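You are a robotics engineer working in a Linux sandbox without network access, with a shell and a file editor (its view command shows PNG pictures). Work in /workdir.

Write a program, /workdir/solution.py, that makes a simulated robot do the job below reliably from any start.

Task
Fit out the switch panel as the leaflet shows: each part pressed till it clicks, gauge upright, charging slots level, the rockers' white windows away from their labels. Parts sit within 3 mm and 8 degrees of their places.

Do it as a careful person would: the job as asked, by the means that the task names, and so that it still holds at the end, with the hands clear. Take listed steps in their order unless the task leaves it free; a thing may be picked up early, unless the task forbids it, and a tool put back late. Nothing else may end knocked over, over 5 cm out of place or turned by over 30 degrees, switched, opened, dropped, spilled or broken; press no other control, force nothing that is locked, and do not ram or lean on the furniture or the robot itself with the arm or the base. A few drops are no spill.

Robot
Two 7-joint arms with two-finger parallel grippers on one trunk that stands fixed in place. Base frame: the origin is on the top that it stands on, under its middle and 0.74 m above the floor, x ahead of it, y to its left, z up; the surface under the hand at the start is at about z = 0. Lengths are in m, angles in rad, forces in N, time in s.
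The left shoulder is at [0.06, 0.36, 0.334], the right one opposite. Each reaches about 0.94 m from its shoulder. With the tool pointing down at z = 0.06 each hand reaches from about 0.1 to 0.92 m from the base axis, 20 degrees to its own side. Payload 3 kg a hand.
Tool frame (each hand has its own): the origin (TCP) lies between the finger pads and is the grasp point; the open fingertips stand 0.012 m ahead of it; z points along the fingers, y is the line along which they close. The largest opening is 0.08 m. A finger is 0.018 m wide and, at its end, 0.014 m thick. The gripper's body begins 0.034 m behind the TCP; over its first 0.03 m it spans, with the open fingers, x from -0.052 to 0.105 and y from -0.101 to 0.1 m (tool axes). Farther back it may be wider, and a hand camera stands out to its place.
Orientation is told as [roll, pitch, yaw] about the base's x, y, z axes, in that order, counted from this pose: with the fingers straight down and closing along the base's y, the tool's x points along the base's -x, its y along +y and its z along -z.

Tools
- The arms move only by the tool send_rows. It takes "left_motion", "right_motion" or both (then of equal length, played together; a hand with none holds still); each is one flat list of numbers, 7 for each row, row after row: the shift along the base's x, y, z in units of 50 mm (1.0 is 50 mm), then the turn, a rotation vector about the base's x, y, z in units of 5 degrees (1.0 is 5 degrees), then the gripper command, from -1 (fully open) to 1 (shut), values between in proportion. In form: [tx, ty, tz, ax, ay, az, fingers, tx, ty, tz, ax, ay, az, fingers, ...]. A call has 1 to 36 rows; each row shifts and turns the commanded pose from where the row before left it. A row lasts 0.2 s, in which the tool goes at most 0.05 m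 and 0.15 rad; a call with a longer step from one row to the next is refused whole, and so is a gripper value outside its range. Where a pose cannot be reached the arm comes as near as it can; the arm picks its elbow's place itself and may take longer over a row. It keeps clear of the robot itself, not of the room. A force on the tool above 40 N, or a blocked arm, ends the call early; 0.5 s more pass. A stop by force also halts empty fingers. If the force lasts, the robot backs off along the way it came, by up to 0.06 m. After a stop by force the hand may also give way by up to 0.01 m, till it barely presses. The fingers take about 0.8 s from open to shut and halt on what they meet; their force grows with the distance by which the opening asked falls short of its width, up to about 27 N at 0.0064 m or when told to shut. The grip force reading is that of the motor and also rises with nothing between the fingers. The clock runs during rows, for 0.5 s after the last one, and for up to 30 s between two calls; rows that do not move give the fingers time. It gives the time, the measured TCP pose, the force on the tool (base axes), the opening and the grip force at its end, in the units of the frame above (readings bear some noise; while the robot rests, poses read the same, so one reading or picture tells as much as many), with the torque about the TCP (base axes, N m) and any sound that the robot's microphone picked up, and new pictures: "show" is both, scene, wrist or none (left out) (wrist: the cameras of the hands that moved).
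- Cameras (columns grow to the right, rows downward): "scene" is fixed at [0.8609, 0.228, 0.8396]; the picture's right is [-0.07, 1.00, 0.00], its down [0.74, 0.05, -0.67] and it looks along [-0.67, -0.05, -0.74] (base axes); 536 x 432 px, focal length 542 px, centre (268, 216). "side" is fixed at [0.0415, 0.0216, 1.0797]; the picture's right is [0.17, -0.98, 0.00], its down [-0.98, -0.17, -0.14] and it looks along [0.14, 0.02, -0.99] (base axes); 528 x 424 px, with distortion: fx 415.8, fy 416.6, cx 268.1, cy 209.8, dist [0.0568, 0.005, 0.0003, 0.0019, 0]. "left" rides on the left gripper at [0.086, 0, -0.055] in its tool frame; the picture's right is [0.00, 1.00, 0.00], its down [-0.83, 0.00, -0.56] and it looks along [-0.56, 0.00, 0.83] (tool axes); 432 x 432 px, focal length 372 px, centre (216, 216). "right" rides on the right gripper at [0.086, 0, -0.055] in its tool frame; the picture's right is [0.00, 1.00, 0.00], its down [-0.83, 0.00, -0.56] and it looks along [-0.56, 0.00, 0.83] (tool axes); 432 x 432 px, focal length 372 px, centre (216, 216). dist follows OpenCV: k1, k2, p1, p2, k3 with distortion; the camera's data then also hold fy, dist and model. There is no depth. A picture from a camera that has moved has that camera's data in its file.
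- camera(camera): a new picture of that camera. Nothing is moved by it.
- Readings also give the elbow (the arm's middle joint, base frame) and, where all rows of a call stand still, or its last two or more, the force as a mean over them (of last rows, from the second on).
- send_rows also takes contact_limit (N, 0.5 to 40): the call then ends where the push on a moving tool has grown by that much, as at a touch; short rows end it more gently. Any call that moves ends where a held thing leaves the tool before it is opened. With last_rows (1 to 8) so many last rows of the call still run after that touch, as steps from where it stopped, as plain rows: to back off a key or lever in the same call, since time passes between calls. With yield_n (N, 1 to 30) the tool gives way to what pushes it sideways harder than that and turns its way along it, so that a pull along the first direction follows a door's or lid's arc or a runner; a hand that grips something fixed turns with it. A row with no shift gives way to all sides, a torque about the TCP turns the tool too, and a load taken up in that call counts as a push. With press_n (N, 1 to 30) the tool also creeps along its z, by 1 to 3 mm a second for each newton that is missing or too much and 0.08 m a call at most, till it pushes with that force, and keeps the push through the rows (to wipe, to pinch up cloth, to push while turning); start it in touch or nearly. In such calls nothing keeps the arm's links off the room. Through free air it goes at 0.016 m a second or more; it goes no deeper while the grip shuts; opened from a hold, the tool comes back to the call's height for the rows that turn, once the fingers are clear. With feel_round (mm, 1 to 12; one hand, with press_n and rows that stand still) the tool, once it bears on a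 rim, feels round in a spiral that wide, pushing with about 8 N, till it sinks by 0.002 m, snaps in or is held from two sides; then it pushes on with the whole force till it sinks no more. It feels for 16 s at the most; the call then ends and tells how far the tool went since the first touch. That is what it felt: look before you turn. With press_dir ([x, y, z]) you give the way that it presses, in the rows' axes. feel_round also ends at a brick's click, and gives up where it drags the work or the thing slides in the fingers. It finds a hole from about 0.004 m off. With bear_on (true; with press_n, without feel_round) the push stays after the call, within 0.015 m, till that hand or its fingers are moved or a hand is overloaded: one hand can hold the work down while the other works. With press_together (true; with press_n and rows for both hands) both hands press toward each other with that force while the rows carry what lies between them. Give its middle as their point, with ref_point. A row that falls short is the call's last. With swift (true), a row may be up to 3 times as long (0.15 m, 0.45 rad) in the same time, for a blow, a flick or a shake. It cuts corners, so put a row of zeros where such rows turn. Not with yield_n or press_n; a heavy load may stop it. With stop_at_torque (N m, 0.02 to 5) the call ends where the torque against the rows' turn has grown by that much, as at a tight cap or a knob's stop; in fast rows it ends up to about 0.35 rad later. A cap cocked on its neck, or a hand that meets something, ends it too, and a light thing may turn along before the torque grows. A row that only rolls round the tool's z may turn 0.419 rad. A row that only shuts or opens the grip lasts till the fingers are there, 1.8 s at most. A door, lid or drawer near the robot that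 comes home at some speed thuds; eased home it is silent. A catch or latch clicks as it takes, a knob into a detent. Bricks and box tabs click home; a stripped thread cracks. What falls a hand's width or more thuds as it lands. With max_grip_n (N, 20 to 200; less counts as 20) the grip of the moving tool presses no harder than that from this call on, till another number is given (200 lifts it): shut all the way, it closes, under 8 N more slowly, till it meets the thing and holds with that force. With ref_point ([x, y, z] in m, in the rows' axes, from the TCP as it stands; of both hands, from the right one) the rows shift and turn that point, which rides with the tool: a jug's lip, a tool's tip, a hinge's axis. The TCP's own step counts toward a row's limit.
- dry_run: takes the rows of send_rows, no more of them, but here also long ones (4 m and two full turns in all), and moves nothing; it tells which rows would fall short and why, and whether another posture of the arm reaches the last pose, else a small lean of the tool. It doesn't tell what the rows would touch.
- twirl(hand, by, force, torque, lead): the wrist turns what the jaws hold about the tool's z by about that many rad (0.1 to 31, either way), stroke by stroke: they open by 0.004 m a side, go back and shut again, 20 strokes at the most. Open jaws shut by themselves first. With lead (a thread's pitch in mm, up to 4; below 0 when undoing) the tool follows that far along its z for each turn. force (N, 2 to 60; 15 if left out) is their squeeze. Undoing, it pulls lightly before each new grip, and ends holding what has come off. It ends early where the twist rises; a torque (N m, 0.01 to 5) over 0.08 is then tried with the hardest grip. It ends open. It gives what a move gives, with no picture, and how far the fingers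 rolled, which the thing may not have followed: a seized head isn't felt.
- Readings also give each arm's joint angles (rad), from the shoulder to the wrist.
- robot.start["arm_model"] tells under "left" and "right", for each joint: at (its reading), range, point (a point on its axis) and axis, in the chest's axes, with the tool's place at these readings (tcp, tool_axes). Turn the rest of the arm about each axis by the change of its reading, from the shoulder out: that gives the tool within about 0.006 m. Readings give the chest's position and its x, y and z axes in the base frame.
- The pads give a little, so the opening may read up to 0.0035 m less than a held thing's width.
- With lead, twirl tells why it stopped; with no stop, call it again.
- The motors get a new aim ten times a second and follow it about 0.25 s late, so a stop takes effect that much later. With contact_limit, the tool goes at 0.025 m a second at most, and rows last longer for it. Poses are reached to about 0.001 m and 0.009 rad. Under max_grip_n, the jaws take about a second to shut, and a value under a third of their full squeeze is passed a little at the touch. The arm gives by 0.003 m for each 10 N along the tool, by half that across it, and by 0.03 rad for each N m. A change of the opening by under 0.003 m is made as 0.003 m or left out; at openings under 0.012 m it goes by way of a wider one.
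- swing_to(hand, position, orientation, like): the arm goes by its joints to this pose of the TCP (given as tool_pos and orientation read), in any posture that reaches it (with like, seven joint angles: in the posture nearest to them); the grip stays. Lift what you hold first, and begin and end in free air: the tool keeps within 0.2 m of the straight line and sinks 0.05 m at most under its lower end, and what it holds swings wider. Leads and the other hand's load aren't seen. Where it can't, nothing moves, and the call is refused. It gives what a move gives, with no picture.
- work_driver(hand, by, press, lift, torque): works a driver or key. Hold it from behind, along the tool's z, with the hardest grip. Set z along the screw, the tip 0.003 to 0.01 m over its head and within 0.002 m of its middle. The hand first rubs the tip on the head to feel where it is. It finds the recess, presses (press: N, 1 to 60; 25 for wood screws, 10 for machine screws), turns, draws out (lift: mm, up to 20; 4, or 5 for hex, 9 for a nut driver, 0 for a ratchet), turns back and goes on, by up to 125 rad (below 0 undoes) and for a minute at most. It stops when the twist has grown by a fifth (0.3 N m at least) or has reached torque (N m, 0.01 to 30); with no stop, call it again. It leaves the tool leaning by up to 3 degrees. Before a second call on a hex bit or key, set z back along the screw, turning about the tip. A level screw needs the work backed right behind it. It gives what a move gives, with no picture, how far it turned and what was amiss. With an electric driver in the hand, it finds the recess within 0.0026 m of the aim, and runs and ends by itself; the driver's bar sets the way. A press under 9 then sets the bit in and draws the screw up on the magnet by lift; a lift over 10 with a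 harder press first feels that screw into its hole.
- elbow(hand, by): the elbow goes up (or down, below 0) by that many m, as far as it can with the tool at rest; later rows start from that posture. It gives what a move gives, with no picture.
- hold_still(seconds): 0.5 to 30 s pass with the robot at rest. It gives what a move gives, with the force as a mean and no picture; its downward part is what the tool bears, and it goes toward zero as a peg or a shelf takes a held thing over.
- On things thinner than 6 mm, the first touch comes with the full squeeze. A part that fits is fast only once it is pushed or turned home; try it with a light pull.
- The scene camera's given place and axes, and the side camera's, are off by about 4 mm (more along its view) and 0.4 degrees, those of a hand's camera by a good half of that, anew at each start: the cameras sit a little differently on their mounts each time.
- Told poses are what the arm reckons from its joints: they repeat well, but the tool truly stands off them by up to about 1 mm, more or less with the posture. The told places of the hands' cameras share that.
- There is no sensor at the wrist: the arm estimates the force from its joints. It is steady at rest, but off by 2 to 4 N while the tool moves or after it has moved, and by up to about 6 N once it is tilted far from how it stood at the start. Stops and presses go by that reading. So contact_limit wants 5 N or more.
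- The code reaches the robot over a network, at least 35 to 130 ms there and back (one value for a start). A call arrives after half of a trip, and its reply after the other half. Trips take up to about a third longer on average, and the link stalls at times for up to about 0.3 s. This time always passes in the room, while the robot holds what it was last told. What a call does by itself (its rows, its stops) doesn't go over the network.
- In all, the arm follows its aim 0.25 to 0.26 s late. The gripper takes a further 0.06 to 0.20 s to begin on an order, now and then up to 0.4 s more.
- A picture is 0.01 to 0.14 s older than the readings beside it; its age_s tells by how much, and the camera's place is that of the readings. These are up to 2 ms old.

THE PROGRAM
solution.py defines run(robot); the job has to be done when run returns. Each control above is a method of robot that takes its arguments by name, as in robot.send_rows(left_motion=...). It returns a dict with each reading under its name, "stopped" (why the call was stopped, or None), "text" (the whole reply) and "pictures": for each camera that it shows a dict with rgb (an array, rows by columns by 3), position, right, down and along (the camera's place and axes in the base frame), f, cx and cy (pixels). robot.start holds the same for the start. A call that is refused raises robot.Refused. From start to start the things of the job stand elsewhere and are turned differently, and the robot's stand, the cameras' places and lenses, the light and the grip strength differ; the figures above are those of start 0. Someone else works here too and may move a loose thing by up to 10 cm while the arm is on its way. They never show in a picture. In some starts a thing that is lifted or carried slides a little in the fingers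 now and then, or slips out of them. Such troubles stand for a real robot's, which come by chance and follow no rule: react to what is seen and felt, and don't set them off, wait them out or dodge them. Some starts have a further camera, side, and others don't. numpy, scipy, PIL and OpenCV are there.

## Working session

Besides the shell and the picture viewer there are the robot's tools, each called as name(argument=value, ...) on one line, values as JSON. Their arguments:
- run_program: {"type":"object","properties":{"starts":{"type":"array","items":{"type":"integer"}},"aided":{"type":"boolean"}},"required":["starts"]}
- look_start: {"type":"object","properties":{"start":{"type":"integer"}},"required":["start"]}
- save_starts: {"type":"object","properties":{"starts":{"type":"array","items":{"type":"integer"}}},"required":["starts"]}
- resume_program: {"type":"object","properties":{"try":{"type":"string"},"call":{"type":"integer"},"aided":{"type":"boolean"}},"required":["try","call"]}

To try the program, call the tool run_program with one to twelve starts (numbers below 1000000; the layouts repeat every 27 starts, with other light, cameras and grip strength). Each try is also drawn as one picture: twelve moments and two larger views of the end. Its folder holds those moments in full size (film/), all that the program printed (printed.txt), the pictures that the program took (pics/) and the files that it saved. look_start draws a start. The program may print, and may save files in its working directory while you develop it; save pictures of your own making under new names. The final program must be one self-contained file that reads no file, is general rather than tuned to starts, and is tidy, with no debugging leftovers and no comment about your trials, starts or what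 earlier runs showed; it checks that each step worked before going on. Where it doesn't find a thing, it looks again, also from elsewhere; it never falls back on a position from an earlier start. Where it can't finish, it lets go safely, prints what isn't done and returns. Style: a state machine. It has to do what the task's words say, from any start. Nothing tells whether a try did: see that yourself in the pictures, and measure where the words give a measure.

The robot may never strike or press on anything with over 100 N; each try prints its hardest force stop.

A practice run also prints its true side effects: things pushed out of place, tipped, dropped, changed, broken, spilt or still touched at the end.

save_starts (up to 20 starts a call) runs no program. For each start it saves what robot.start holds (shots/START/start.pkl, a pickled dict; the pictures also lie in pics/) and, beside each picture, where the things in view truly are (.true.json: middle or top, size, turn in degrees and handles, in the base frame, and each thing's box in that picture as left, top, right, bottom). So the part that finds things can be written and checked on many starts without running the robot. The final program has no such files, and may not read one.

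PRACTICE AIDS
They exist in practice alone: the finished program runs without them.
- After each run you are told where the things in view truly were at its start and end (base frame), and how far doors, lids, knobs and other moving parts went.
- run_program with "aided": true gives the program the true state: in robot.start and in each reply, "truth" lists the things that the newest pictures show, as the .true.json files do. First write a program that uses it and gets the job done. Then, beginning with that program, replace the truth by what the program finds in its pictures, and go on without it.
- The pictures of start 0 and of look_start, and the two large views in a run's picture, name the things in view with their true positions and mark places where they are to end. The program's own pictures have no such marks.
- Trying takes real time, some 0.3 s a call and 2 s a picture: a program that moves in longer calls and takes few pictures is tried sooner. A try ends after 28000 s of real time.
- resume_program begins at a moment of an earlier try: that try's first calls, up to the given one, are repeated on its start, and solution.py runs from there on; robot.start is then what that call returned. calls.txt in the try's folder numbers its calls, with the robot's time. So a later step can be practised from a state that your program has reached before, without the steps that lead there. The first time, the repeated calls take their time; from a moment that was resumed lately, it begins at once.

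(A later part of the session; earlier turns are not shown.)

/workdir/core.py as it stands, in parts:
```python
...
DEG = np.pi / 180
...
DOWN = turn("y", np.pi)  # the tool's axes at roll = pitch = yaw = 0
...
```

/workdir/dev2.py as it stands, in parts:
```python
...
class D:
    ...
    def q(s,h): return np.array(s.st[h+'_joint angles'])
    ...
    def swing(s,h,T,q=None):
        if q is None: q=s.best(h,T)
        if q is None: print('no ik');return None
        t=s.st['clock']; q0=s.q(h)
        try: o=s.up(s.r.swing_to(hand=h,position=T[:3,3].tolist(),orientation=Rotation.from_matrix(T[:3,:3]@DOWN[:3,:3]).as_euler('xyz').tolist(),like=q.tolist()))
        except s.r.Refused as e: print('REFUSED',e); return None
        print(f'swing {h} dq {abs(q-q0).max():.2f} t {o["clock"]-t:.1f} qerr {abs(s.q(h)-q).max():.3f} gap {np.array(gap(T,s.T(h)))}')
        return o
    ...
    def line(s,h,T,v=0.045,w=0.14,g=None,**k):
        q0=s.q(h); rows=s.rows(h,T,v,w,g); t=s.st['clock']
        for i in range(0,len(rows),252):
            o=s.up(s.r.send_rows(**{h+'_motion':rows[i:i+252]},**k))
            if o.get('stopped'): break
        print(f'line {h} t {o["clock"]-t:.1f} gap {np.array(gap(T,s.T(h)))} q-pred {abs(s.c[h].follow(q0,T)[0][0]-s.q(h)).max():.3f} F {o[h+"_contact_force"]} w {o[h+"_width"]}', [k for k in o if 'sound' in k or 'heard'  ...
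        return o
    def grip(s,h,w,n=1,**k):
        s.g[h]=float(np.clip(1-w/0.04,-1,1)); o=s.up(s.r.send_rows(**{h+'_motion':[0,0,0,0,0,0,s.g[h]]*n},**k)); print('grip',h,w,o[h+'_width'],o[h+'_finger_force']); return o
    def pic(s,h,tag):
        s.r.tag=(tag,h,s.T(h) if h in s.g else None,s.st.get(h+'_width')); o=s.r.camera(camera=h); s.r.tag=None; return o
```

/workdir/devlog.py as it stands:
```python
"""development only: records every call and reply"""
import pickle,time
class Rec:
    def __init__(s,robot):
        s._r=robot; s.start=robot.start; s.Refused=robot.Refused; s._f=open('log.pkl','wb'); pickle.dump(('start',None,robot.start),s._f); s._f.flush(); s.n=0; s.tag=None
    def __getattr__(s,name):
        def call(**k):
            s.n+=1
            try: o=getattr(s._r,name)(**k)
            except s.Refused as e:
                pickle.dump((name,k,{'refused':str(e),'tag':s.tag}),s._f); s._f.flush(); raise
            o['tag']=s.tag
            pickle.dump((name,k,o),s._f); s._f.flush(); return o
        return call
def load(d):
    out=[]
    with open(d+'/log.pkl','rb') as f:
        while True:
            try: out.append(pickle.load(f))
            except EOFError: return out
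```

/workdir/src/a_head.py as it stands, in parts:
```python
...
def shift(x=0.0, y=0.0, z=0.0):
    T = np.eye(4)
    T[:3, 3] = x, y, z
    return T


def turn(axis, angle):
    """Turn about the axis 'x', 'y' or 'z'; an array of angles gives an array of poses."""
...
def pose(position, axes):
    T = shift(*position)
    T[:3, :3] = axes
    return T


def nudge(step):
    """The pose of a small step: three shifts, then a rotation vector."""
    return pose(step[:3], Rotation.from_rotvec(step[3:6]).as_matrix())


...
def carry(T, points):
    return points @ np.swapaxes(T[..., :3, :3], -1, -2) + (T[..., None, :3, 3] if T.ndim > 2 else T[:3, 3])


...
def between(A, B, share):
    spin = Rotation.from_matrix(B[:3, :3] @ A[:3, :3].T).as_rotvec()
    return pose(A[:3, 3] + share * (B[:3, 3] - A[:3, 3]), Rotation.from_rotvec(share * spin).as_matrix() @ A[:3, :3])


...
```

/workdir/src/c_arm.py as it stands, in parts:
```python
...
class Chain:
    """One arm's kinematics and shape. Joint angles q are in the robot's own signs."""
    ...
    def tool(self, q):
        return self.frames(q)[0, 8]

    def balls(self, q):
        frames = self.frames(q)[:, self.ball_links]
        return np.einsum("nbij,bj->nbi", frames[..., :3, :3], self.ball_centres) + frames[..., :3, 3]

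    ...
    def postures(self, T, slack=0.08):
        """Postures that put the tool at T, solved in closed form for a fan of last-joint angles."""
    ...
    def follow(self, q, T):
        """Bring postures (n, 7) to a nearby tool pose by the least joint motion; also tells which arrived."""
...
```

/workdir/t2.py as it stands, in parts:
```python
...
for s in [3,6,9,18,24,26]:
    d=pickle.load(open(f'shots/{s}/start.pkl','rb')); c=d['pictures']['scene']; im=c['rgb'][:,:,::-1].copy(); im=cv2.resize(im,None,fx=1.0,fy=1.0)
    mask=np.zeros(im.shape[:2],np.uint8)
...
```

```bash
cd /workdir; cat > t4.py <<'E'
from dev2 import *
from devlog import load
L=load('runs/005_start0')
np.set_printoptions(precision=2)
last={}
for n,k,o in L:
    if n=='swing_to':
        h=k['hand']
        if 'refused' in o: print('REF',h,np.array(k['position']),np.array(k['orientation']),'from',np.array(last[h]),'to',np.array(k['like']))
        elif abs(np.array(o[h+'_joint angles'])-k['like']).max()>0.05: print('off',h,'from',np.array(last[h]),'like',np.array(k['like']),'got',np.array(o[h+'_joint angles']))
    for h in ['left','right']:
        if h+'_joint angles' in o: last[h]=o[h+'_joint angles']
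E
python3 t4.py; cat > dump.py <<'E'
import sys,cv2,numpy as np
from devlog import load
# dump.py run out scale cols crop prefix
L=load(sys.argv[1]); out=sys.argv[2]; sc=float(sys.argv[3]); cols=int(sys.argv[4]); sz=int(sys.argv[5]); pre=tuple(sys.argv[6].split(',')) if len(sys.argv)>6 else ('',)
ims=[]
for i,(n,k,o) in enumerate(L):
    if n=='camera' and o['tag'] and o['tag'][0].startswith(pre):
        im=list(o['pictures'].values())[0]['rgb'][:,:,::-1].copy()
        if sz: im=cv2.getRectSubPix(im,(sz,sz),(216,216))
        else: im=cv2.resize(im,(432,432))
        im=(255*(im/255.)**0.7).astype(np.uint8)
        im=cv2.resize(im,None,fx=sc,fy=sc,interpolation=cv2.INTER_CUBIC); cv2.putText(im,f'{i} {o["tag"][0]}',(4,14),0,0.5,(0,255,255),1); ims.append(im)
while len(ims)%cols: ims.append(np.zeros_like(ims[0]))
cv2.imwrite(out,np.vstack([np.hstack(ims[i:i+cols]) for i in range(0,len(ims),cols)]))
E
python3 dump.py runs/005_start0 v/a.png 2.1 4 180 yellow,dimmer
```

```text
off right from [ 1.18  0.62 -0.03  1.2  -0.21  1.83 -0.42] like [ 1.45  0.14 -0.39  2.01 -0.21  0.9  -1.95] got [ 1.37  0.13 -0.31  2.   -0.23  0.91 -1.95]
off right from [ 1.33  0.13 -0.27  2.01 -0.23  0.9  -1.94] like [ 1.47  0.05 -0.47  2.14  0.03  0.96 -0.58] got [ 1.28  0.05 -0.28  2.14  0.02  0.96 -0.57]
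off right from [ 1.25  0.05 -0.24  2.14  0.01  0.96 -0.57] like [ 1.39  0.11 -0.26  2.07  0.04  0.97  1.11] got [ 1.32  0.11 -0.18  2.07  0.03  0.97  1.12]
off right from [ 1.04  0.34 -0.04  1.91  0.4   1.16  0.8 ] like [ 1.33  0.2  -0.19  2.15  0.05  0.79 -0.99] got [ 1.26  0.2  -0.12  2.15  0.03  0.79 -0.98]
REF right [0.25 0.31 0.16] [ 0.  -0.1  0. ] from [0.92 0.91 0.3  1.21 0.28 1.31 1.02] to [ 1.4   0.64 -0.1   1.61 -0.05  0.87  1.35]
REF right [0.25 0.31 0.16] [ 0.   -0.1   1.05] from [0.92 0.91 0.3  1.21 0.28 1.31 1.02] to [ 1.24  0.59  0.06  1.7  -0.09  0.75  0.3 ]
REF right [0.26 0.31 0.16] [ 0.   -0.1   2.09] from [0.92 0.91 0.3  1.21 0.28 1.31 1.02] to [ 1.15  0.61  0.14  1.67 -0.01  0.8  -0.83]
REF right [0.26 0.31 0.16] [ 0.   -0.1   3.14] from [0.92 0.91 0.3  1.21 0.28 1.31 1.02] to [ 1.12  0.68  0.17  1.53 -0.02  0.97 -1.87]
REF right [0.25 0.32 0.16] [ 0.   -0.1  -1.05] from [0.92 0.91 0.3  1.21 0.28 1.31 1.02] to [ 0.62  1.02  1.02  1.41 -0.92  1.3  -3.49]
REF right [0.23 0.3  0.16] [ 0.    0.34 -2.79] from [0.92 0.91 0.3  1.21 0.28 1.31 1.02] to [ 1.53  0.56 -0.2   1.81 -0.31  0.62 -1.87]
off right from [0.53 0.33 0.23 2.13 0.34 1.13 0.55] like [ 1.61  0.02 -0.64  2.6  -0.34  0.44  1.27] got [ 1.53  0.02 -0.56  2.6  -0.34  0.44  1.27]
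off right from [ 1.53  0.02 -0.56  2.6  -0.34  0.43  1.27] like [ 2.31  0.03 -1.37  2.63  0.4   0.38 -0.99] got [ 2.03  0.01 -1.1   2.64  0.34  0.36 -0.95]
off left from [ 1.13 -0.33  0.07  2.66  0.03  0.81  1.18] like [ 1.23  0.11 -0.27  2.44  0.57  1.03  0.54] got [ 1.08  0.11 -0.13  2.44  0.55  1.03  0.56]
off left from [ 0.71  0.1   0.54  2.42 -0.18  0.96 -0.18] like [ 1.09 -0.1   0.03  2.41  0.    0.83  1.11] got [ 0.96 -0.1   0.15  2.41  0.02  0.82  1.1 ]
off left from [0.75 0.3  0.16 2.15 0.43 1.1  0.64] like [ 1.28  0.05 -0.14  2.5  -0.16  0.56  1.27] got [ 1.2   0.05 -0.07  2.51 -0.17  0.55  1.28]
off left from [ 2.43  0.33 -1.27  2.4   0.35  0.73  1.94] like [ 2.07  0.08 -0.97  2.51  0.29  0.55 -1.23] got [ 1.98  0.07 -0.88  2.51  0.26  0.55 -1.22]
off left from [ 2.    0.07 -0.9   2.51  0.26  0.55 -1.2 ] like [ 1.92  0.13 -0.83  2.42  0.29  0.7  -2.28] got [ 1.83  0.12 -0.74  2.42  0.26  0.7  -2.25]
off left from [ 1.83  0.12 -0.74  2.42  0.26  0.69 -2.25] like [ 1.54  0.03 -0.42  2.55  0.01  0.46  0.06] got [ 1.77  0.03 -0.65  2.55  0.02  0.46  0.06]
REF left [ 0.22 -0.2   0.19] [ 0.   -0.1   1.05] from [ 1.26  0.27  0.06  2.12 -0.17  0.73  1.44] to [ 2.36  0.71 -1.17  1.97  0.68  1.04  1.92]
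off left from [ 1.2   0.25  0.07  2.16  0.08  0.67 -0.89] like [ 1.19  0.3   0.07  2.06  0.1   0.82 -1.95] got [ 1.14  0.3   0.13  2.06  0.08  0.82 -1.94]
REF left [ 0.22 -0.22  0.18] [ 0.    0.34 -1.57] from [ 1.22  0.24  0.07  2.19 -0.07  0.62  0.3 ] to [ 1.25  0.52  0.09  1.68 -0.13  1.27 -0.18]
REF left [ 0.14 -0.19  0.25] [ 0. -0.  0.] from [ 1.22  0.24  0.07  2.19 -0.07  0.62  0.3 ] to [ 1.33  0.13  0.09  2.13 -0.01  0.88  1.43]
REF left [ 0.14 -0.19  0.16] [ 0.  -0.1  0. ] from [1.01 0.41 0.23 2.01 0.52 0.99 0.88] to [ 1.38  0.26  0.07  2.2  -0.19  0.68  1.59]
REF left [ 0.14 -0.2   0.16] [ 0.   -0.1   1.05] from [1.01 0.41 0.23 2.01 0.52 0.99 0.88] to [ 0.72  0.42  0.75  2.09 -0.45  0.87 -3.49]
REF left [ 0.15 -0.19  0.16] [ 0.   -0.1   3.14] from [ 1.27  0.24  0.14  2.26  0.07  0.56 -0.75] to [ 1.16  0.28  0.24  2.17  0.05  0.71 -1.79]
REF left [ 0.14 -0.22  0.16] [ 0.    0.34 -1.57] from [ 1.33  0.23  0.09  2.28 -0.11  0.54  0.46] to [ 1.42  0.49  0.02  1.79 -0.06  1.19 -0.1 ]
```

View /workdir/v/a.png

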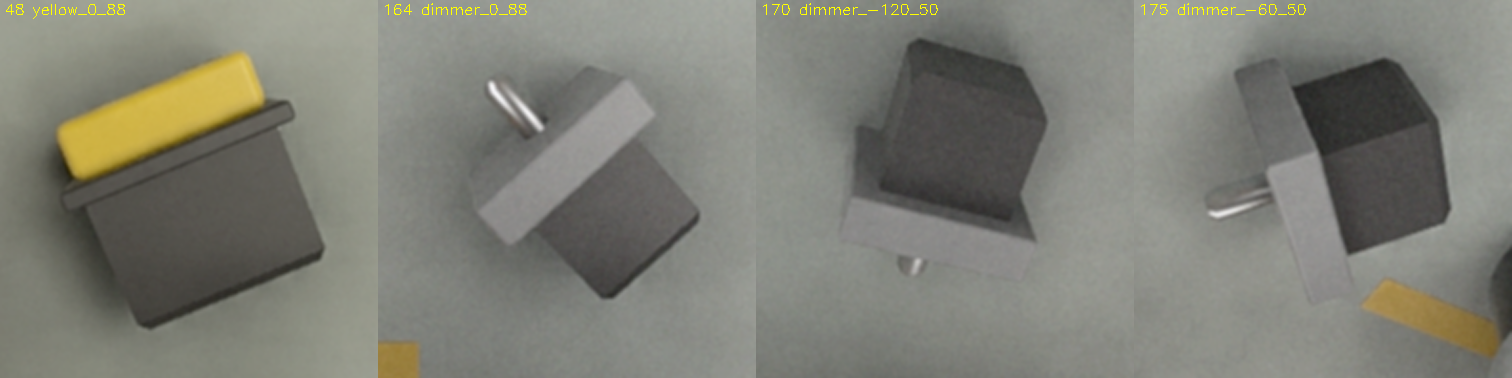

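```bash
cd /workdir; cat > solution.py <<'E'
import sys
sys.path.insert(0,'/workdir')
from dev2 import *
def run(robot):
    d=D(robot)
    park={'left':shift(0.35,0.6,0.4)@DOWN,'right':shift(0.35,-0.6,0.4)@DOWN}
    for h in park: d.line(h,shift(0,0,0.1)@d.T(h)); d.swing(h,park[h])
    def dry(h,T,v=0.005):
        rows=d.rows(h,T,v=max(v,np.linalg.norm(T[:3,3]-d.T(h)[:3,3])/35.9))
        o=d.r.dry_run(**{h+'_motion':rows}); print('DRY',len(rows)//7,d.T(h)[:3,3],'->',T[:3,3],'\n',o['text'][:900])
    h='right'
    d.swing(h,shift(0.35,0,0.3)@DOWN)
    for yaw in [0,90]:
        T=shift(0.36,0.3,0.2)@turn('z',yaw*DEG)@DOWN
        d.swing(h,T); dry(h,shift(-0.18,0,0)@T)
    T=shift(0.28,0.,0.2)@turn('z',90*DEG)@DOWN
    d.swing(h,T); dry(h,shift(-0.18,0,-0.1)@T)
    T=shift(0.36,-0.3,0.2)@turn('z',90*DEG)@DOWN
    d.swing(h,T); dry(h,shift(-0.18,0,-0.1)@T)
    # hand to hand: left gives, right takes
    C=shift(0.33,0,0.25)
    P=C@turn('x',45*DEG)   # part z points to -y, up
    for name,Gg,Gr in [('same',shift(-0.004,0,-0.017)@turn('y',90*DEG),shift(0,0,0.016)@turn('y',np.pi))]:
        pass
    # part frame: z to the head, giver comes from +y side (up-left)
    Gg=pose([0,0.004,-0.017],np.column_stack([[0,0,-1],[1,0,0],[0,-1,0]]))
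    for roll in [90,0,180]:
        Gr=shift(0,0,0.016)@turn('z',roll*DEG)@DOWN
        d.grip('left',0.034); d.grip('right',0.05 if roll==90 else 0.03)
        d.swing('right',P@Gr@shift(0,0,-0.17))
        d.swing('left',P@Gg)
        dry('right',P@Gr)
        o=d.line('right',P@Gr,v=0.02,contact_limit=8); print(o['text'][-600:])
        d.pic('scene','s'); d.pic('right','r'); d.pic('left','l'); d.pic('side','s')
        d.line('right',P@Gr@shift(0,0,-0.17))
E
```

```text
(no output)
```

run_program(starts=[6], aided=true)

```text
start 6: the program ran to its end; ended at 67 s after 46 calls; force stops 0; side effects: none; picture: runs/006_start6/film.png
truly, at the start (base frame, m): switch panel middle [0.27, -0.015, 0.026], turned -90.0 degrees; battery gauge middle [0.272, -0.255, 0.02], turned 107.0 degrees; charging outlet middle [0.142, 0.069, 0.021], turned -22.0 degrees; power outlet middle [0.428, -0.054, 0.015], turned 26.0 degrees; dimmer unit middle [0.197, -0.281, 0.016], turned -67.0 degrees; dimmer knob middle [0.396, -0.266, 0.01], turned -89.0 degrees; yellow rocker switch middle [0.21, 0.252, 0.012], turned 166.0 degrees; blue rocker switch middle [0.374, -0.198, 0.012], turned -147.0 degrees; green rocker switch middle [0.203, 0.182, 0.012], turned -88.0 degrees; red rocker switch middle [0.386, 0.014, 0.012], turned -10.0 degrees; leaflet middle [0.593, 0.027, 0.133], turned -89.0 degrees; bench rag middle [0.9, -0.257, 0.162], its own corners [[1.0, -0.288, 0.161], [1.0, -0.287, 0.163], [0.803, -0.286, 0.163], [0.801, -0.286, 0.161]], 66% lying open; heat gun middle [0.892, -0.057, 0.193], turned 82.0 degrees; red hose tail middle [0.381, 0.44, 0.031], turned -90.0 degrees; strainer bowl middle [0.3, 0.355, 0.028], turned -90.0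 degrees; yellow hose tail middle [0.327, 0.44, 0.031], turned -90.0 degrees
truly, at the end (base frame, m): switch panel middle [0.27, -0.015, 0.026], turned -90.0 degrees; battery gauge middle [0.272, -0.255, 0.02], turned 107.0 degrees; charging outlet middle [0.142, 0.069, 0.021], turned -22.0 degrees; power outlet middle [0.428, -0.054, 0.015], turned 26.0 degrees; dimmer unit middle [0.197, -0.281, 0.016], turned -67.0 degrees; dimmer knob middle [0.396, -0.266, 0.01], turned -89.0 degrees; yellow rocker switch middle [0.21, 0.252, 0.012], turned 166.0 degrees; blue rocker switch middle [0.374, -0.198, 0.012], turned -147.0 degrees; green rocker switch middle [0.203, 0.182, 0.012], turned -88.0 degrees; red rocker switch middle [0.386, 0.014, 0.012], turned -10.0 degrees; leaflet middle [0.593, 0.027, 0.133], turned -89.0 degrees; strainer bowl middle [0.3, 0.355, 0.028], turned -90.0 degrees; rack upright middle [0.267, -0.378, 0.058], turned -90.0 degrees; strainer screen middle [0.22, 0.355, 0.026], turned -90.0 degrees; rack upright middle [0.267, -0.43, 0.058], turned -90.0 degrees

right_contact_force: [0.1, 3.5, -0.9]
right_moment: [0.14, 0.14, 0.0]
right_width: 0.05
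right_finger_force: 0.1
right_joint angles: [1.873, -0.695, -1.229, 2.885, -0.208, 0.031, -0.798]
right_elbow: [0.188, -0.5097, 0.5939]
right joints allow a turn about the tool's z of: [3.84, -3.665]
chest position: [0.0002, -0.0, 0.334]
chest axes: [[1.0, 0.0001, 0.0], [-0.0001, 1.0, 0.0], [0.0, 0.0, 1.0]]
line right t 1.5 gap [0.0009 0.0034] q-pred 0.011 F [-2.2, 2.6, -2.8] w 0.05 []
grip left 0.034 0.034 0.0
grip right 0.03 0.03 0.0
swing right dq 1.38 t 2.5 qerr 0.063 gap [0.0006 0.0034]
swing left dq 0.03 t 0.7 qerr 0.026 gap [0.0007 0.0037]
DRY 35 [ 0.3298 -0.1312  0.3821] -> [ 0.33   -0.0113  0.2613] 
 every row is in reach
line right t 7.5 gap [0.0009 0.0044] q-pred 0.021 F [-3.3, 2.8, -2.9] w 0.03 []
left_finger_force: 0.1
left_joint angles: [0.946, -0.284, -0.072, 2.742, 1.496, 0.452, -2.03]
left_elbow: [0.059, 0.371, 0.66]
right_tool_pos: [0.3301, -0.0122, 0.2613]
right_orientation: [0.782, -0.002, 0.002]
right_contact_force: [-3.3, 2.8, -2.9]
right_moment: [0.08, -0.19, -0.34]
right_width: 0.03
right_finger_force: 0.0
right_joint angles: [1.836, -0.648, -1.072, 2.88, 0.283, 0.044, 0.419]
right_elbow: [0.1719, -0.494, 0.61]
right joints allow a turn about the tool's z of: [2.269, -5.236]
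chest position: [0.0002, -0.0, 0.334]
chest axes: [[1.0, 0.0, 0.0], [0.0, 1.0, 0.0], [0.0, 0.0, 1.0]]
line right t 1.5 gap [0.0003 0.0079] q-pred 0.040 F [-2.7, 0.7, -1.6] w 0.03 []
grip left 0.034 0.034 0.1
grip right 0.03 0.03 0.0
swing right dq 3.18 t 5.0 qerr 0.012 gap [0.0004 0.004 ]
swing left dq 0.03 t 0.7 qerr 0.026 gap [0.0007 0.0037]
DRY 34 [ 0.3299 -0.1314  0.3812] -> [ 0.33   -0.0113  0.2613] 
 every row is in reach
line right t 7.4 gap [0.0009 0.004 ] q-pred 0.038 F [-1.2, 1.0, -2.3] w 0.03 []
eft_finger_force: 0.0
left_joint angles: [0.944, -0.284, -0.072, 2.742, 1.496, 0.452, -2.03]
left_elbow: [0.059, 0.371, 0.66]
right_tool_pos: [0.3305, -0.0119, 0.2618]
right_orientation: [-0.785, 0.004, 3.142]
right_contact_force: [-1.2, 1.0, -2.3]
right_moment: [0.08, -0.07, -0.24]
right_width: 0.03
right_finger_force: 0.0
right_joint angles: [1.84, -0.648, -1.072, 2.882, 0.283, 0.038, -2.724]
right_elbow: [0.172, -0.4941, 0.61]
right joints allow a turn about the tool's z of: [5.411, -2.094]
chest position: [0.0002, -0.0, 0.334]
chest axes: [[1.0, 0.0, 0.0], [0.0, 1.0, 0.0], [0.0, 0.0, 1.0]]
line right t 1.5 gap [0.0008 0.0021] q-pred 0.005 F [-4.3, 2.0, -0.9] w 0.03 []
```

```bash
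cd /workdir; grep -v "^left_\|^right_\|^chest\|^clock" runs/006_start6/printed.txt | head -60 | cut -c1-400; python3 dump.py runs/006_start6 v/a.png 0.9 4 0
```

```text
line left t 1.2 gap [0.0003 0.002 ] q-pred 0.002 F [0.2, -0.1, -0.4] w 0.0799 []
swing left dq 0.85 t 2.1 qerr 0.012 gap [0.0004 0.0028]
line right t 1.2 gap [0.0004 0.001 ] q-pred 0.002 F [-2.4, 2.8, -0.1] w 0.0799 []
swing right dq 0.94 t 2.0 qerr 0.017 gap [0.0008 0.0057]
swing right dq 1.53 t 3.1 qerr 0.014 gap [0.0007 0.0045]
swing right dq 0.99 t 2.4 qerr 0.023 gap [0.0005 0.003 ]
DRY 36 [0.3598 0.2997 0.1996] -> [0.18 0.3  0.2 ] 
 right hand would fall short: row 29, 30, 31, 32, 33, 34, 35, 36 (row 29: the arm would meet the other arm; short by 0.004 m and 0.0 rad; no clear posture reaches the last pose from here)
swing right dq 1.62 t 2.9 qerr 0.036 gap [0.0003 0.0028]
DRY 36 [0.36   0.3    0.2003] -> [0.18 0.3  0.2 ] 
 right hand would fall short: row 20, 21, 22, 23, 24, 25, 26, 27, 28, 29, 30, 31, 32, 33, 34, 35, 36 (row 20: the arm would meet the other arm; short by 0.005 m and 0.0 rad; no clear posture reaches the last pose from here)
swing right dq 1.22 t 2.8 qerr 0.004 gap [0.0004 0.0027]
DRY 36 [ 0.28   -0.0004  0.2   ] -> [0.1 0.  0.1] 
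 right hand would fall short: row 35, 36 (row 35: the arm would meet the robot's body; short by 0.005 m and 0.0 rad; no clear posture reaches the last pose from here; it does with the tool turned by [-0.192, 0.192, 0.0] rad about the base axes)
swing right dq 1.30 t 2.8 qerr 0.051 gap [0.0004 0.005 ]
DRY 36 [ 0.3601 -0.3003  0.1998] -> [ 0.18 -0.3   0.1 ] 
 right hand would fall short: row 11, 12, 13, 14, 15, 16, 17, 18, 19, 20, 21, 22, 23, 24, 25, 26, 27, 28, 29, 30, 31, 32, 33, 34, 35, 36 (row 11: the arm would meet the robot's body; short by 0.006 m and 0.0 rad; no clear posture reaches the last pose from here)
grip left 0.034 0.034 0.0
grip right 0.05 0.05 0.1
swing right dq 0.67 t 1.7 qerr 0.007 gap [0.0007 0.0064]
swing left dq 1.59 t 3.3 qerr 0.025 gap [0.0007 0.005 ]
DRY 34 [ 0.3299 -0.1312  0.3818] -> [ 0.33   -0.0113  0.2613] 
 every row is in reach
line right t 7.4 gap [0.0008 0.0041] q-pred 0.019 F [0.1, 3.5, -0.9] w 0.05 []
_force: 0.1
right joints allow a turn about the tool's z of: [3.84, -3.665]
line right t 1.5 gap [0.0009 0.0034] q-pred 0.011 F [-2.2, 2.6, -2.8] w 0.05 []
grip left 0.034 0.034 0.0
grip right 0.03 0.03 0.0
swing right dq 1.38 t 2.5 qerr 0.063 gap [0.0006 0.0034]
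swing left dq 0.03 t 0.7 qerr 0.026 gap [0.0007 0.0037]
DRY 35 [ 0.3298 -0.1312  0.3821] -> [ 0.33   -0.0113  0.2613] 
 every row is in reach
line right t 7.5 gap [0.0009 0.0044] q-pred 0.021 F [-3.3, 2.8, -2.9] w 0.03 []
right joints allow a turn about the tool's z of: [2.269, -5.236]
line right t 1.5 gap [0.0003 0.0079] q-pred 0.040 F [-2.7, 0.7, -1.6] w 0.03 []
grip left 0.034 0.034 0.1
grip right 0.03 0.03 0.0
swing right dq 3.18 t 5.0 qerr 0.012 gap [0.0004 0.004 ]
swing left dq 0.03 t 0.7 qerr 0.026 gap [0.0007 0.0037]
DRY 34 [ 0.3299 -0.1314  0.3812] -> [ 0.33   -0.0113  0.2613] 
 every row is in reach
line right t 7.4 gap [0.0009 0.004 ] q-pred 0.038 F [-1.2, 1.0, -2.3] w 0.03 []
eft_finger_force: 0.0
right joints allow a turn about the tool's z of: [5.411, -2.094]
line right t 1.5 gap [0.0008 0.0021] q-pred 0.005 F [-4.3, 2.0, -0.9] w 0.03 []
```

View /workdir/v/a.png

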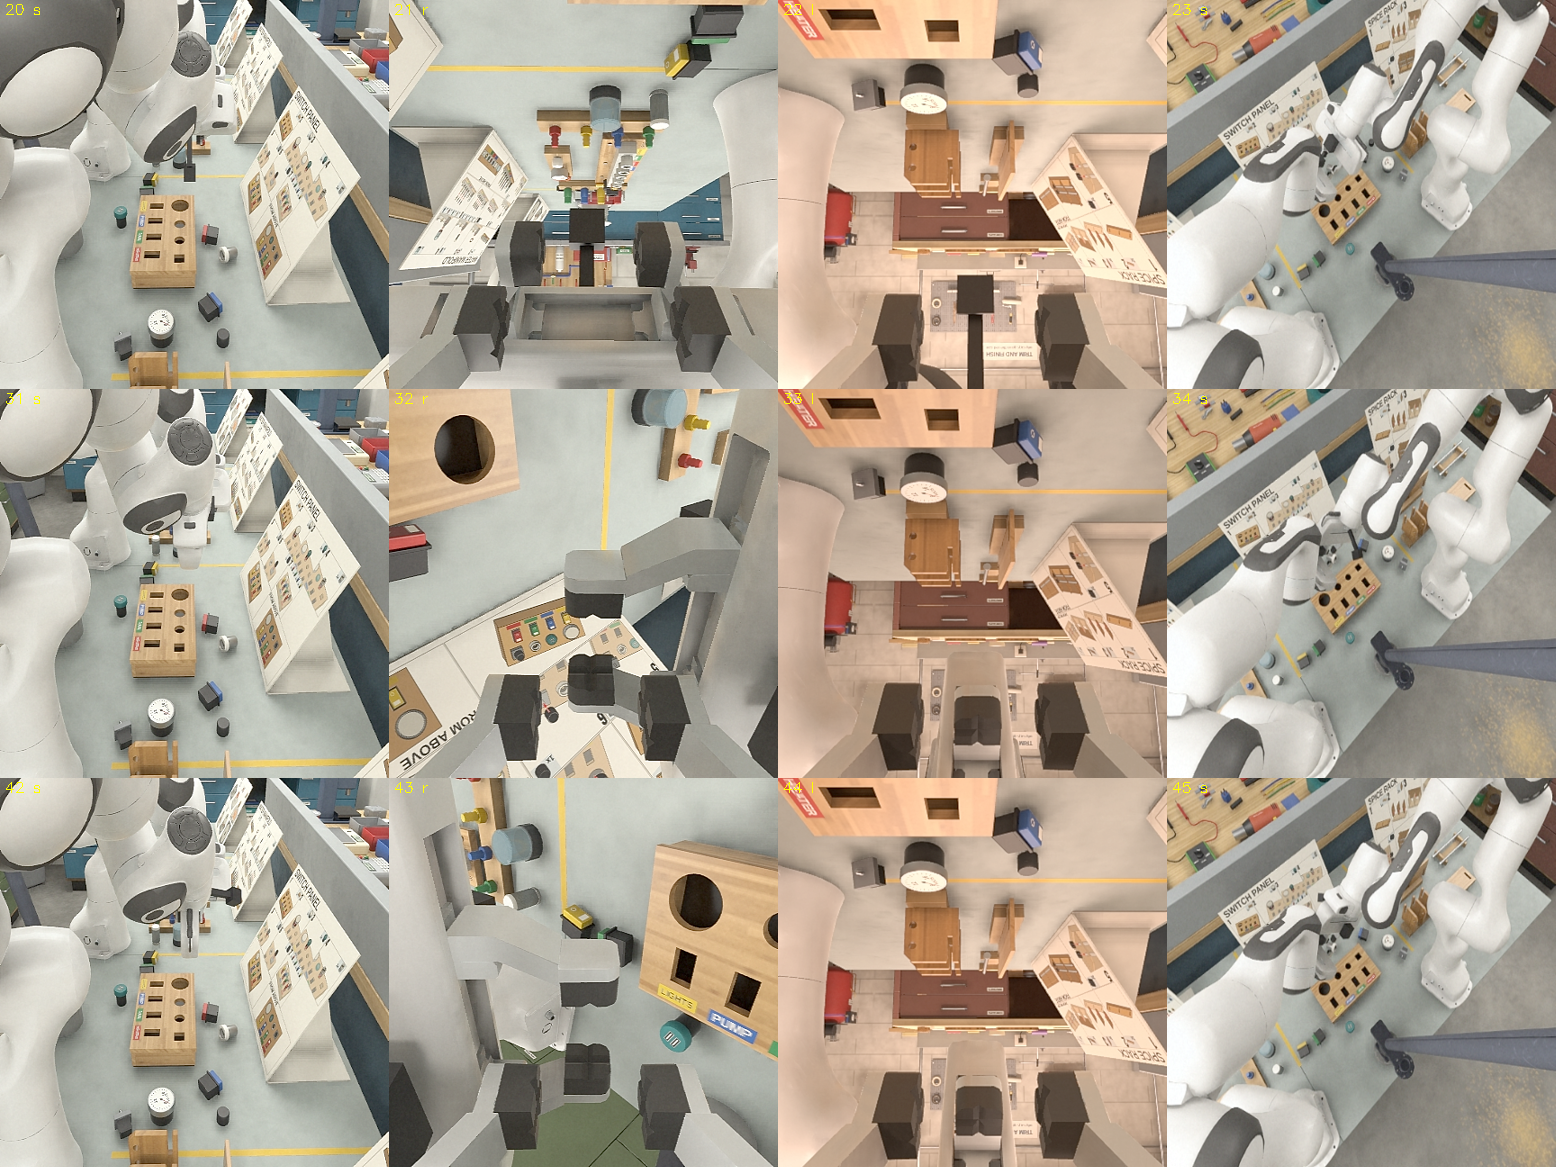

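```bash
cd /workdir; cat > solution.py <<'E'
import sys,re,pickle
sys.path.insert(0,'/workdir')
from dev2 import *
def run(robot):
    d=D(robot); rng=np.random.default_rng(1)
    for h in d.g: d.line(h,shift(0,0,0.1)@d.T(h))
    data=[]
    sg={'left':1,'right':-1}
    def park(h,az):
        T=shift(0.06+0.42*np.cos(az),sg[h]*(0.36+0.42*np.sin(az)),0.42)@turn('z',sg[h]*az)@DOWN
        d.swing(h,T)
    for h in d.g: park(h,0.7)
    for h,o in [('right','left'),('left','right')]:
      for tgt in ['own','other','pole']:
        for rep in range(9 if tgt!='pole' else 3):
            if tgt=='other' and rep%3==0: park(o,[0.4,0.9,1.5][rep//3])
            B={'own':np.array([0.06,sg[h]*0.36]),'other':np.array([0.06,sg[o]*0.36]),'pole':np.zeros(2)}[tgt]
            side=-np.sign(B[1]) if tgt!='pole' else 1
            az=side*rng.uniform(-0.5 if tgt!='other' else 0,1.3) if tgt!='pole' else rng.uniform(-1,1)
            u=np.array([np.cos(az),np.sin(az),0]); t=np.array([-u[1],u[0],0])
            for _ in range(10):
                yaw=rng.uniform(-np.pi,np.pi); tilt=rng.choice([0,0.3,0.6])
                T=shift(*(B+0.33*u[:2]),0.2)@nudge(np.r_[0,0,0,t*tilt])@turn('z',yaw)@DOWN
                Q=d.c[h].postures(T,0.25); Q=Q[(abs(Q[:,2])<1.3)&(abs(Q[:,1])<1.2)]
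                if len(Q): break
            if not len(Q): continue
            if d.swing(h,T,Q[rng.integers(len(Q))]) is None: continue
            for k in range(8):
                z=rng.choice([0.02,0.02,0.06,0.12]); a2=az+rng.uniform(-.3,.3); u2=np.array([np.cos(a2),np.sin(a2)])
                Rm=nudge(np.r_[0,0,0,t*rng.uniform(-0.15,0.25)+u*rng.uniform(-.25,.25)])@turn('z',rng.uniform(-.5,.5))@pose([0,0,0],T[:3,:3])
                A=shift(*(B+0.30*u2),z)@Rm; E=shift(*(B+0.09*u2),z)@Rm
                path=[d.T(h)]+[between(d.T(h),A,s) for s in np.linspace(0,1,6)[1:]]+[between(A,E,s) for s in np.linspace(0,1,31)[1:]]
                rows=[]
                for a,b in zip(path,path[1:]):
                    rows+=list((b[:3,3]-a[:3,3])/0.05)+list(Rotation.from_matrix(b[:3,:3]@a[:3,:3].T).as_rotvec()/5/DEG)+[-1]
                r=d.r.dry_run(**{h+'_motion':[float(x) for x in rows]})
                data.append((h,tgt,d.q(h),d.q(o),path,r['text']))
            d.line(h,shift(0,0,0.12)@d.T(h))
      park(h,0.7)
    pickle.dump(data,open('bound.pkl','wb'))
    print(r.keys())
E
```

```text
(no output)
```

run_program(starts=[6])

```text
start 6: the program ran to its end; ended at 257 s after 423 calls; force stops 0; side effects: none; picture: runs/007_start6/film.png
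truly, at the start (base frame, m): switch panel middle [0.27, -0.015, 0.026], turned -90.0 degrees; battery gauge middle [0.272, -0.255, 0.02], turned 107.0 degrees; charging outlet middle [0.142, 0.069, 0.021], turned -22.0 degrees; power outlet middle [0.428, -0.054, 0.015], turned 26.0 degrees; dimmer unit middle [0.197, -0.281, 0.016], turned -67.0 degrees; dimmer knob middle [0.396, -0.266, 0.01], turned -89.0 degrees; yellow rocker switch middle [0.21, 0.252, 0.012], turned 166.0 degrees; blue rocker switch middle [0.374, -0.198, 0.012], turned -147.0 degrees; green rocker switch middle [0.203, 0.182, 0.012], turned -88.0 degrees; red rocker switch middle [0.386, 0.014, 0.012], turned -10.0 degrees; leaflet middle [0.593, 0.027, 0.133], turned -89.0 degrees; bench rag middle [0.9, -0.257, 0.162], its own corners [[1.0, -0.288, 0.161], [1.0, -0.287, 0.163], [0.803, -0.286, 0.163], [0.801, -0.286, 0.161]], 66% lying open; heat gun middle [0.892, -0.057, 0.193], turned 82.0 degrees; red hose tail middle [0.381, 0.44, 0.031], turned -90.0 degrees; strainer bowl middle [0.3, 0.355, 0.028], turned -90.0 degrees; yellow hose tail middle [0.327, 0.44, 0.031], turned -90.0 degrees
truly, at the end (base frame, m): switch panel middle [0.27, -0.015, 0.026], turned -90.0 degrees; battery gauge middle [0.272, -0.255, 0.02], turned 107.0 degrees; charging outlet middle [0.142, 0.069, 0.021], turned -22.0 degrees; power outlet middle [0.428, -0.054, 0.015], turned 26.0 degrees; dimmer unit middle [0.197, -0.281, 0.016], turned -67.0 degrees; dimmer knob middle [0.396, -0.266, 0.01], turned -89.0 degrees; yellow rocker switch middle [0.21, 0.252, 0.012], turned 166.0 degrees; blue rocker switch middle [0.374, -0.198, 0.012], turned -147.0 degrees; green rocker switch middle [0.203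, 0.182, 0.012], turned -88.0 degrees; red rocker switch middle [0.386, 0.014, 0.012], turned -10.0 degrees; leaflet middle [0.599, 0.7, 0.133], turned -90.0 degrees; manifold board middle [0.245, 0.702, 0.033], turned -90.0 degrees; red hose tail middle [0.381, 0.44, 0.031], turned -90.0 degrees; yellow hose tail middle [0.327, 0.44, 0.031], turned -90.0 degrees; blue hose tail middle [0.273, 0.44, 0.031], turned -90.0 degrees
g left dq 0.64 t 1.7 qerr 0.048 gap [0.0009 0.0054]
line left t 1.6 gap [0.0011 0.0057] q-pred 0.007 F [-1.3, -0.6, -0.4] w 0.0799 []
swing left dq 2.61 t 5.0 qerr 0.077 gap [0.0005 0.0051]
line left t 1.5 gap [0.0011 0.003 ] q-pred 0.022 F [-0.3, -0.4, -0.2] w 0.0799 []
swing left dq 3.04 t 5.6 qerr 0.040 gap [0.0003 0.0027]
line left t 1.6 gap [0.0005 0.0045] q-pred 0.004 F [-0.3, -2.0, -0.4] w 0.0799 []
swing left dq 1.41 t 2.6 qerr 0.013 gap [0.0006 0.0054]
line left t 1.7 gap [0.0004 0.0022] q-pred 0.019 F [-0.5, -1.7, 0.0] w 0.0799 []
swing right dq 0.34 t 1.7 qerr 0.009 gap [0.0003 0.003 ]
swing left dq 1.25 t 2.5 qerr 0.003 gap [0.0005 0.0037]
line left t 1.5 gap [0.0011 0.    ] q-pred 0.004 F [0.3, -0.1, -1.0] w 0.0799 []
swing left dq 1.47 t 3.0 qerr 0.241 gap [0.0005 0.0024]
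line left t 1.6 gap [0.0004 0.002 ] q-pred 0.053 F [0.4, 0.6, -0.5] w 0.0799 []
swing left dq 1.72 t 3.6 qerr 0.014 gap [0.0006 0.005 ]
line left t 1.6 gap [0.0007 0.0045] q-pred 0.025 F [-1.9, -2.6, -1.7] w 0.0799 []
swing right dq 0.27 t 1.2 qerr 0.037 gap [0.0006 0.0059]
swing left dq 1.88 t 3.7 qerr 0.058 gap [0.0004 0.004 ]
line left t 2.8 gap [0.0021 0.007 ] q-pred 0.198 F [-0.8, -0.5, -1.1] w 0.0799 []
swing left dq 0.67 t 1.6 qerr 0.051 gap [0.0001 0.0031]
line left t 2.1 gap [0.0503 0.0062] q-pred 0.589 F [-1.2, -2.7, -1.7] w 0.0799 []
swing left dq 1.89 t 3.8 qerr 0.042 gap [0.001 0.004]
line left t 1.5 gap [0.0012 0.0022] q-pred 0.031 F [-0.2, -1.9, -0.5] w 0.0799 []
swing right dq 0.63 t 1.8 qerr 0.036 gap [0.0008 0.0042]
swing left dq 1.90 t 3.6 qerr 0.028 gap [0.0003 0.0054]
line left t 2.5 gap [0.0409 0.007 ] q-pred 0.544 F [-1.1, -1.5, -1.8] w 0.0799 []
swing left dq 1.59 t 3.4 qerr 0.008 gap [0.0005 0.0021]
line left t 1.5 gap [0.001  0.0021] q-pred 0.003 F [-0.6, -0.9, -2.3] w 0.0799 []
swing left dq 1.68 t 3.3 qerr 0.080 gap [0.0003 0.0052]
line left t 1.7 gap [0.0004 0.0014] q-pred 0.025 F [-0.2, -0.9, -1.2] w 0.0799 []
swing left dq 3.03 t 4.8 qerr 0.066 gap [0.0005 0.0064]
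line left t 1.6 gap [0.0005 0.0034] q-pred 0.007 F [-0.8, -0.6, -0.9] w 0.0799 []
swing left dq 1.28 t 2.8 qerr 0.024 gap [0.0005 0.0055]
line left t 1.6 gap [0.0009 0.009 ] q-pred 0.016 F [-1.7, -3.1, -0.7] w 0.0799 []
swing left dq 1.17 t 2.5 qerr 0.055 gap [0.0003 0.0061]
line left t 1.7 gap [0.0004 0.0078] q-pred 0.033 F [-0.5, -1.0, -1.3] w 0.0799 []
swing left dq 2.48 t 4.1 qerr 0.029 gap [0.0011 0.0057]
dict_keys(['stopped', 'text', 'every row is in reach', 'pictures', 'tag'])
```

```bash
cd /workdir; cat > t5.py <<'E'
from dev2 import *
import pickle,re,collections
np.set_printoptions(precision=2)
data=pickle.load(open('runs/007_start6/bound.pkl','rb'))
m=pickle.load(open('shots/0/start.pkl','rb'))['arm_model']
C={h:Chain(m[h],shift(0,0,0.334)) for h in m}
cnt=collections.Counter(); rec=[]
for h,tgt,q,qo,path,text in data:
    mm=re.search(r'\(row (\d+): ([^;]*);',text)
    why=mm.group(2) if mm else text[:40]
    cnt[tgt,why]+=1
    row=int(mm.group(1)) if mm else 36
    qs=[q]
    for T in path[1:row+1]: qs.append(C[h].follow(qs[-1],T)[0][0])
    rec.append((h,tgt,why,row,np.array(qs),qo))
for k,v in cnt.items(): print(k,v)
pickle.dump(rec,open('v/rec.pkl','wb'))
E
python3 t5.py; cat > t6.py <<'E'
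from dev2 import *
import pickle,re,collections
np.set_printoptions(precision=2)
rec=pickle.load(open('v/rec.pkl','rb'))
m=pickle.load(open('shots/0/start.pkl','rb'))['arm_model']
C={h:Chain(m[h],shift(0,0,0.334)) for h in m}
O={'left':'right','right':'left'}
def boxpts(lo,hi,s=0.008):
    g=np.stack(np.meshgrid(*[np.linspace(a,b,2+int((b-a)/s)) for a,b in zip(lo,hi)]),-1).reshape(-1,3); return g
HB={'palm':boxpts((-.03,-.1,-.11),(.03,.1,-.034)),'box':boxpts((-.052,-.02,-.075),(-.03,.02,-.034)),'cam':boxpts((.067,-.02,-.08),(.105,.02,-.034)),'fing':boxpts((-.01,-.06,-.034),(.01,.06,.012))}
def dists(h,q,hb,qb):
    c=C[h];B=c.balls(q)[0];T=c.tool(q)
    cb=C[hb];Bb=cb.balls(qb)[0]
    tg={f'L{l}':(Bb[cb.ball_links==l],cb.ball_radii[cb.ball_links==l]) for l in (1,2,3)}
    z=np.linspace(0.0,0.13,8); tg['L0']=(np.column_stack([cb.shoulder[0]-0.01+0*z,cb.shoulder[1]+0*z,z]),np.interp(z,[0,0.06,0.13],[0.085,0.08,0.06]))
    src={f'l{l}':(B[c.ball_links==l],c.ball_radii[c.ball_links==l]) for l in (5,6,7)}
    src.update({k:(carry(T,v),np.zeros(len(v))) for k,v in HB.items()})
    return {(a,b):(np.linalg.norm(A[:,None]-Bq[None],axis=2)-ra[:,None]-rb[None]).min() for a,(A,ra) in src.items() for b,(Bq,rb) in tg.items() if not (h==hb and b=='L3')}
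for tgt in ['own','other']:
  G=collections.defaultdict(list)
  for h,t,why,row,qs,qo in rec:
    if t!=tgt or 'meet' not in why: continue
    q=qs[-1]*0.5+qs[-2]*0.5
    d=dists(h,q,h if t=='own' else O[h],q if t=='own' else qo)
    k=min(d,key=d.get); G[k].append(round(d[k]*1000))
  for k,v in sorted(G.items()): print(tgt,k,sorted(v))
E
python3 t6.py
```

```text
('own', "the arm would meet the robot's body") 114
('own', 'joint 4 at its end (1 is at the shoulder)') 19
('own', 'joint 2, 4 at its end (1 is at the shoulder)') 9
('own', 'joint 4, 7 at its end (1 is at the shoulder)') 2
('other', "the arm would meet the robot's body") 97
('other', 'the arm would meet the other arm') 40
('pole', "the arm would meet the robot's body") 6
('pole', 'every row is in reach') 33
('pole', 'the arm would meet the other arm') 1
('other', 'the arm is stretched') 7
own ('box', 'L0') [26]
own ('cam', 'L0') [15, 17, 18, 19, 19, 21, 21, 21, 22, 22, 23, 23, 23, 24, 25, 26, 27]
own ('cam', 'L1') [1, 4, 9, 15, 17, 21]
own ('fing', 'L0') [10, 12, 13, 15, 17, 17, 18, 19, 19, 21, 22, 23, 23, 24, 25, 26, 26, 26, 27, 28, 29, 29, 30, 30, 31, 33, 35]
own ('fing', 'L1') [25, 28, 29, 31, 31, 33, 35, 36]
own ('l5', 'L1') [-39, -22, -22, -20, -8, 2, 3, 4, 5, 13, 17, 18, 22]
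own ('l5', 'L2') [-13, -4, -3, -1, -1, 0, 8, 12, 12, 13, 14, 15, 15, 20, 22, 22, 24, 26, 37, 39, 43, 43]
own ('palm', 'L0') [17, 22, 25, 27, 28, 31, 32]
own ('palm', 'L1') [13, 18, 21, 21, 24, 25, 26, 27, 28, 29, 31, 33, 35]
other ('box', 'L0') [26]
other ('box', 'L1') [28]
other ('cam', 'L0') [13, 16, 19, 21, 24, 24, 25, 26, 27, 28, 28, 29, 31, 33, 40, 157]
other ('cam', 'L1') [-15, -14, -14, -13, -12, -11, 0, 2, 3, 4, 6, 13, 21, 22, 23, 24, 25, 30, 31]
other ('fing', 'L0') [19, 22, 22, 22, 22, 23, 23, 24, 25, 27, 27, 29, 30, 30, 31, 33, 33, 167, 170, 174]
other ('fing', 'L1') [35]
other ('l5', 'L1') [-64, -54, -26, -21, -16, -15, -10, -6, -2, -1, 1, 2, 3, 4, 10, 15, 18, 20, 25, 33, 171]
other ('l5', 'L2') [18, 58]
other ('l6', 'L1') [0]
other ('l6', 'L2') [4, 7, 8, 10, 12, 14, 18, 22, 29]
other ('palm', 'L0') [2, 9, 13, 15, 15, 15, 15, 16, 16, 17, 17, 18, 18, 20, 20, 21, 22, 24, 26, 26, 32, 164]
other ('palm', 'L1') [-2, -1, -1, 4, 5, 6, 7, 11, 13, 13, 15, 18, 19, 20, 25, 25, 26, 28, 29, 29, 33, 36, 168]
other ('palm', 'L2') [24]
```

```bash
cd /workdir; python3 dump.py runs/005_start0 v/a.png 1.55 5 200 battery,charging,power; python3 - <<'E'
from devlog import load
import numpy as np
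L=load('runs/005_start0')
for i,(n,k,o) in enumerate(L):
    if n=='camera' and i%2==0:
        im=list(o['pictures'].values())[0]['rgb']
        print(i,o['tag'][:2],im.mean((0,1)).round(),im[345:365,20:40].mean((0,1)).round(),np.median(im.reshape(-1,3),0))
E
```

```text
8 ('panel_0_88', 'right') [121. 108.  82.] [39. 37. 32.] [126. 119.  85.]
12 ('panel_90_88', 'right') [115. 102.  77.] [46. 43. 37.] [124. 114.  79.]
16 ('panel_180_70', 'right') [123. 110.  85.] [50. 47. 40.] [130. 123.  87.]
20 ('panel_90_56', 'right') [131. 116.  90.] [43. 41. 34.] [139. 135. 101.]
24 ('panel_0_56', 'right') [131. 113.  83.] [32. 31. 26.] [140. 128.  83.]
28 ('panel_-60_65', 'right') [128. 112.  84.] [51. 49. 41.] [129. 122.  85.]
32 ('panel_0_80', 'right') [126. 105.  75.] [37. 35. 29.] [142. 116.  75.]
36 ('panel_120_56', 'right') [126. 107.  77.] [43. 37. 28.] [137. 119.  81.]
40 ('panel_60_80', 'right') [109.  89.  62.] [41. 39. 32.] [122.  97.  63.]
44 ('panel_150_56', 'right') [114.  93.  63.] [39. 34. 27.] [127. 104.  66.]
48 ('yellow_0_88', 'right') [113. 112.  94.] [36. 34. 28.] [123. 125. 103.]
80 ('power_0_88', 'left') [105. 108. 101.] [39. 37. 34.] [114. 116. 109.]
84 ('power_0_50', 'left') [106. 108. 101.] [29. 29. 26.] [112. 114. 106.]
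88 ('power_60_50', 'left') [120. 119. 109.] [42. 40. 37.] [129. 131. 122.]
92 ('power_-120_50', 'left') [103. 106.  99.] [46. 44. 41.] [110. 113. 106.]
96 ('power_180_50', 'left') [104. 108. 101.] [39. 35. 30.] [113. 116. 108.]
100 ('power_-60_50', 'left') [116. 118. 111.] [40. 39. 36.] [123. 126. 118.]
104 ('power_-90_75', 'left') [114. 117. 109.] [52. 49. 46.] [121. 124. 116.]
110 ('charging_0_88', 'left') [117. 120. 113.] [41. 39. 36.] [121. 124. 116.]
114 ('charging_0_50', 'left') [120. 123. 115.] [30. 29. 26.] [129. 132. 123.]
118 ('charging_60_50', 'left') [119. 119. 111.] [39. 37. 34.] [133. 137. 129.]
122 ('charging_-120_50', 'left') [108. 111. 103.] [51. 49. 45.] [120. 123. 115.]
126 ('charging_180_50', 'left') [113. 118. 110.] [37. 36. 32.] [124. 128. 120.]
130 ('charging_-60_50', 'left') [115. 118. 109.] [39. 38. 35.] [124. 127. 118.]
134 ('charging_-90_75', 'left') [117. 122. 115.] [52. 50. 46.] [127. 130. 122.]
140 ('battery_0_88', 'left') [116. 115. 104.] [42. 40. 37.] [121. 123. 115.]
144 ('battery_0_50', 'left') [120. 117. 105.] [33. 32. 29.] [124. 121. 112.]
164 ('dimmer_0_88', 'left') [113. 114. 106.] [47. 45. 42.] [118. 120. 112.]
170 ('dimmer_-120_50', 'left') [106. 107. 100.] [46. 44. 42.] [110. 112. 105.]
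```

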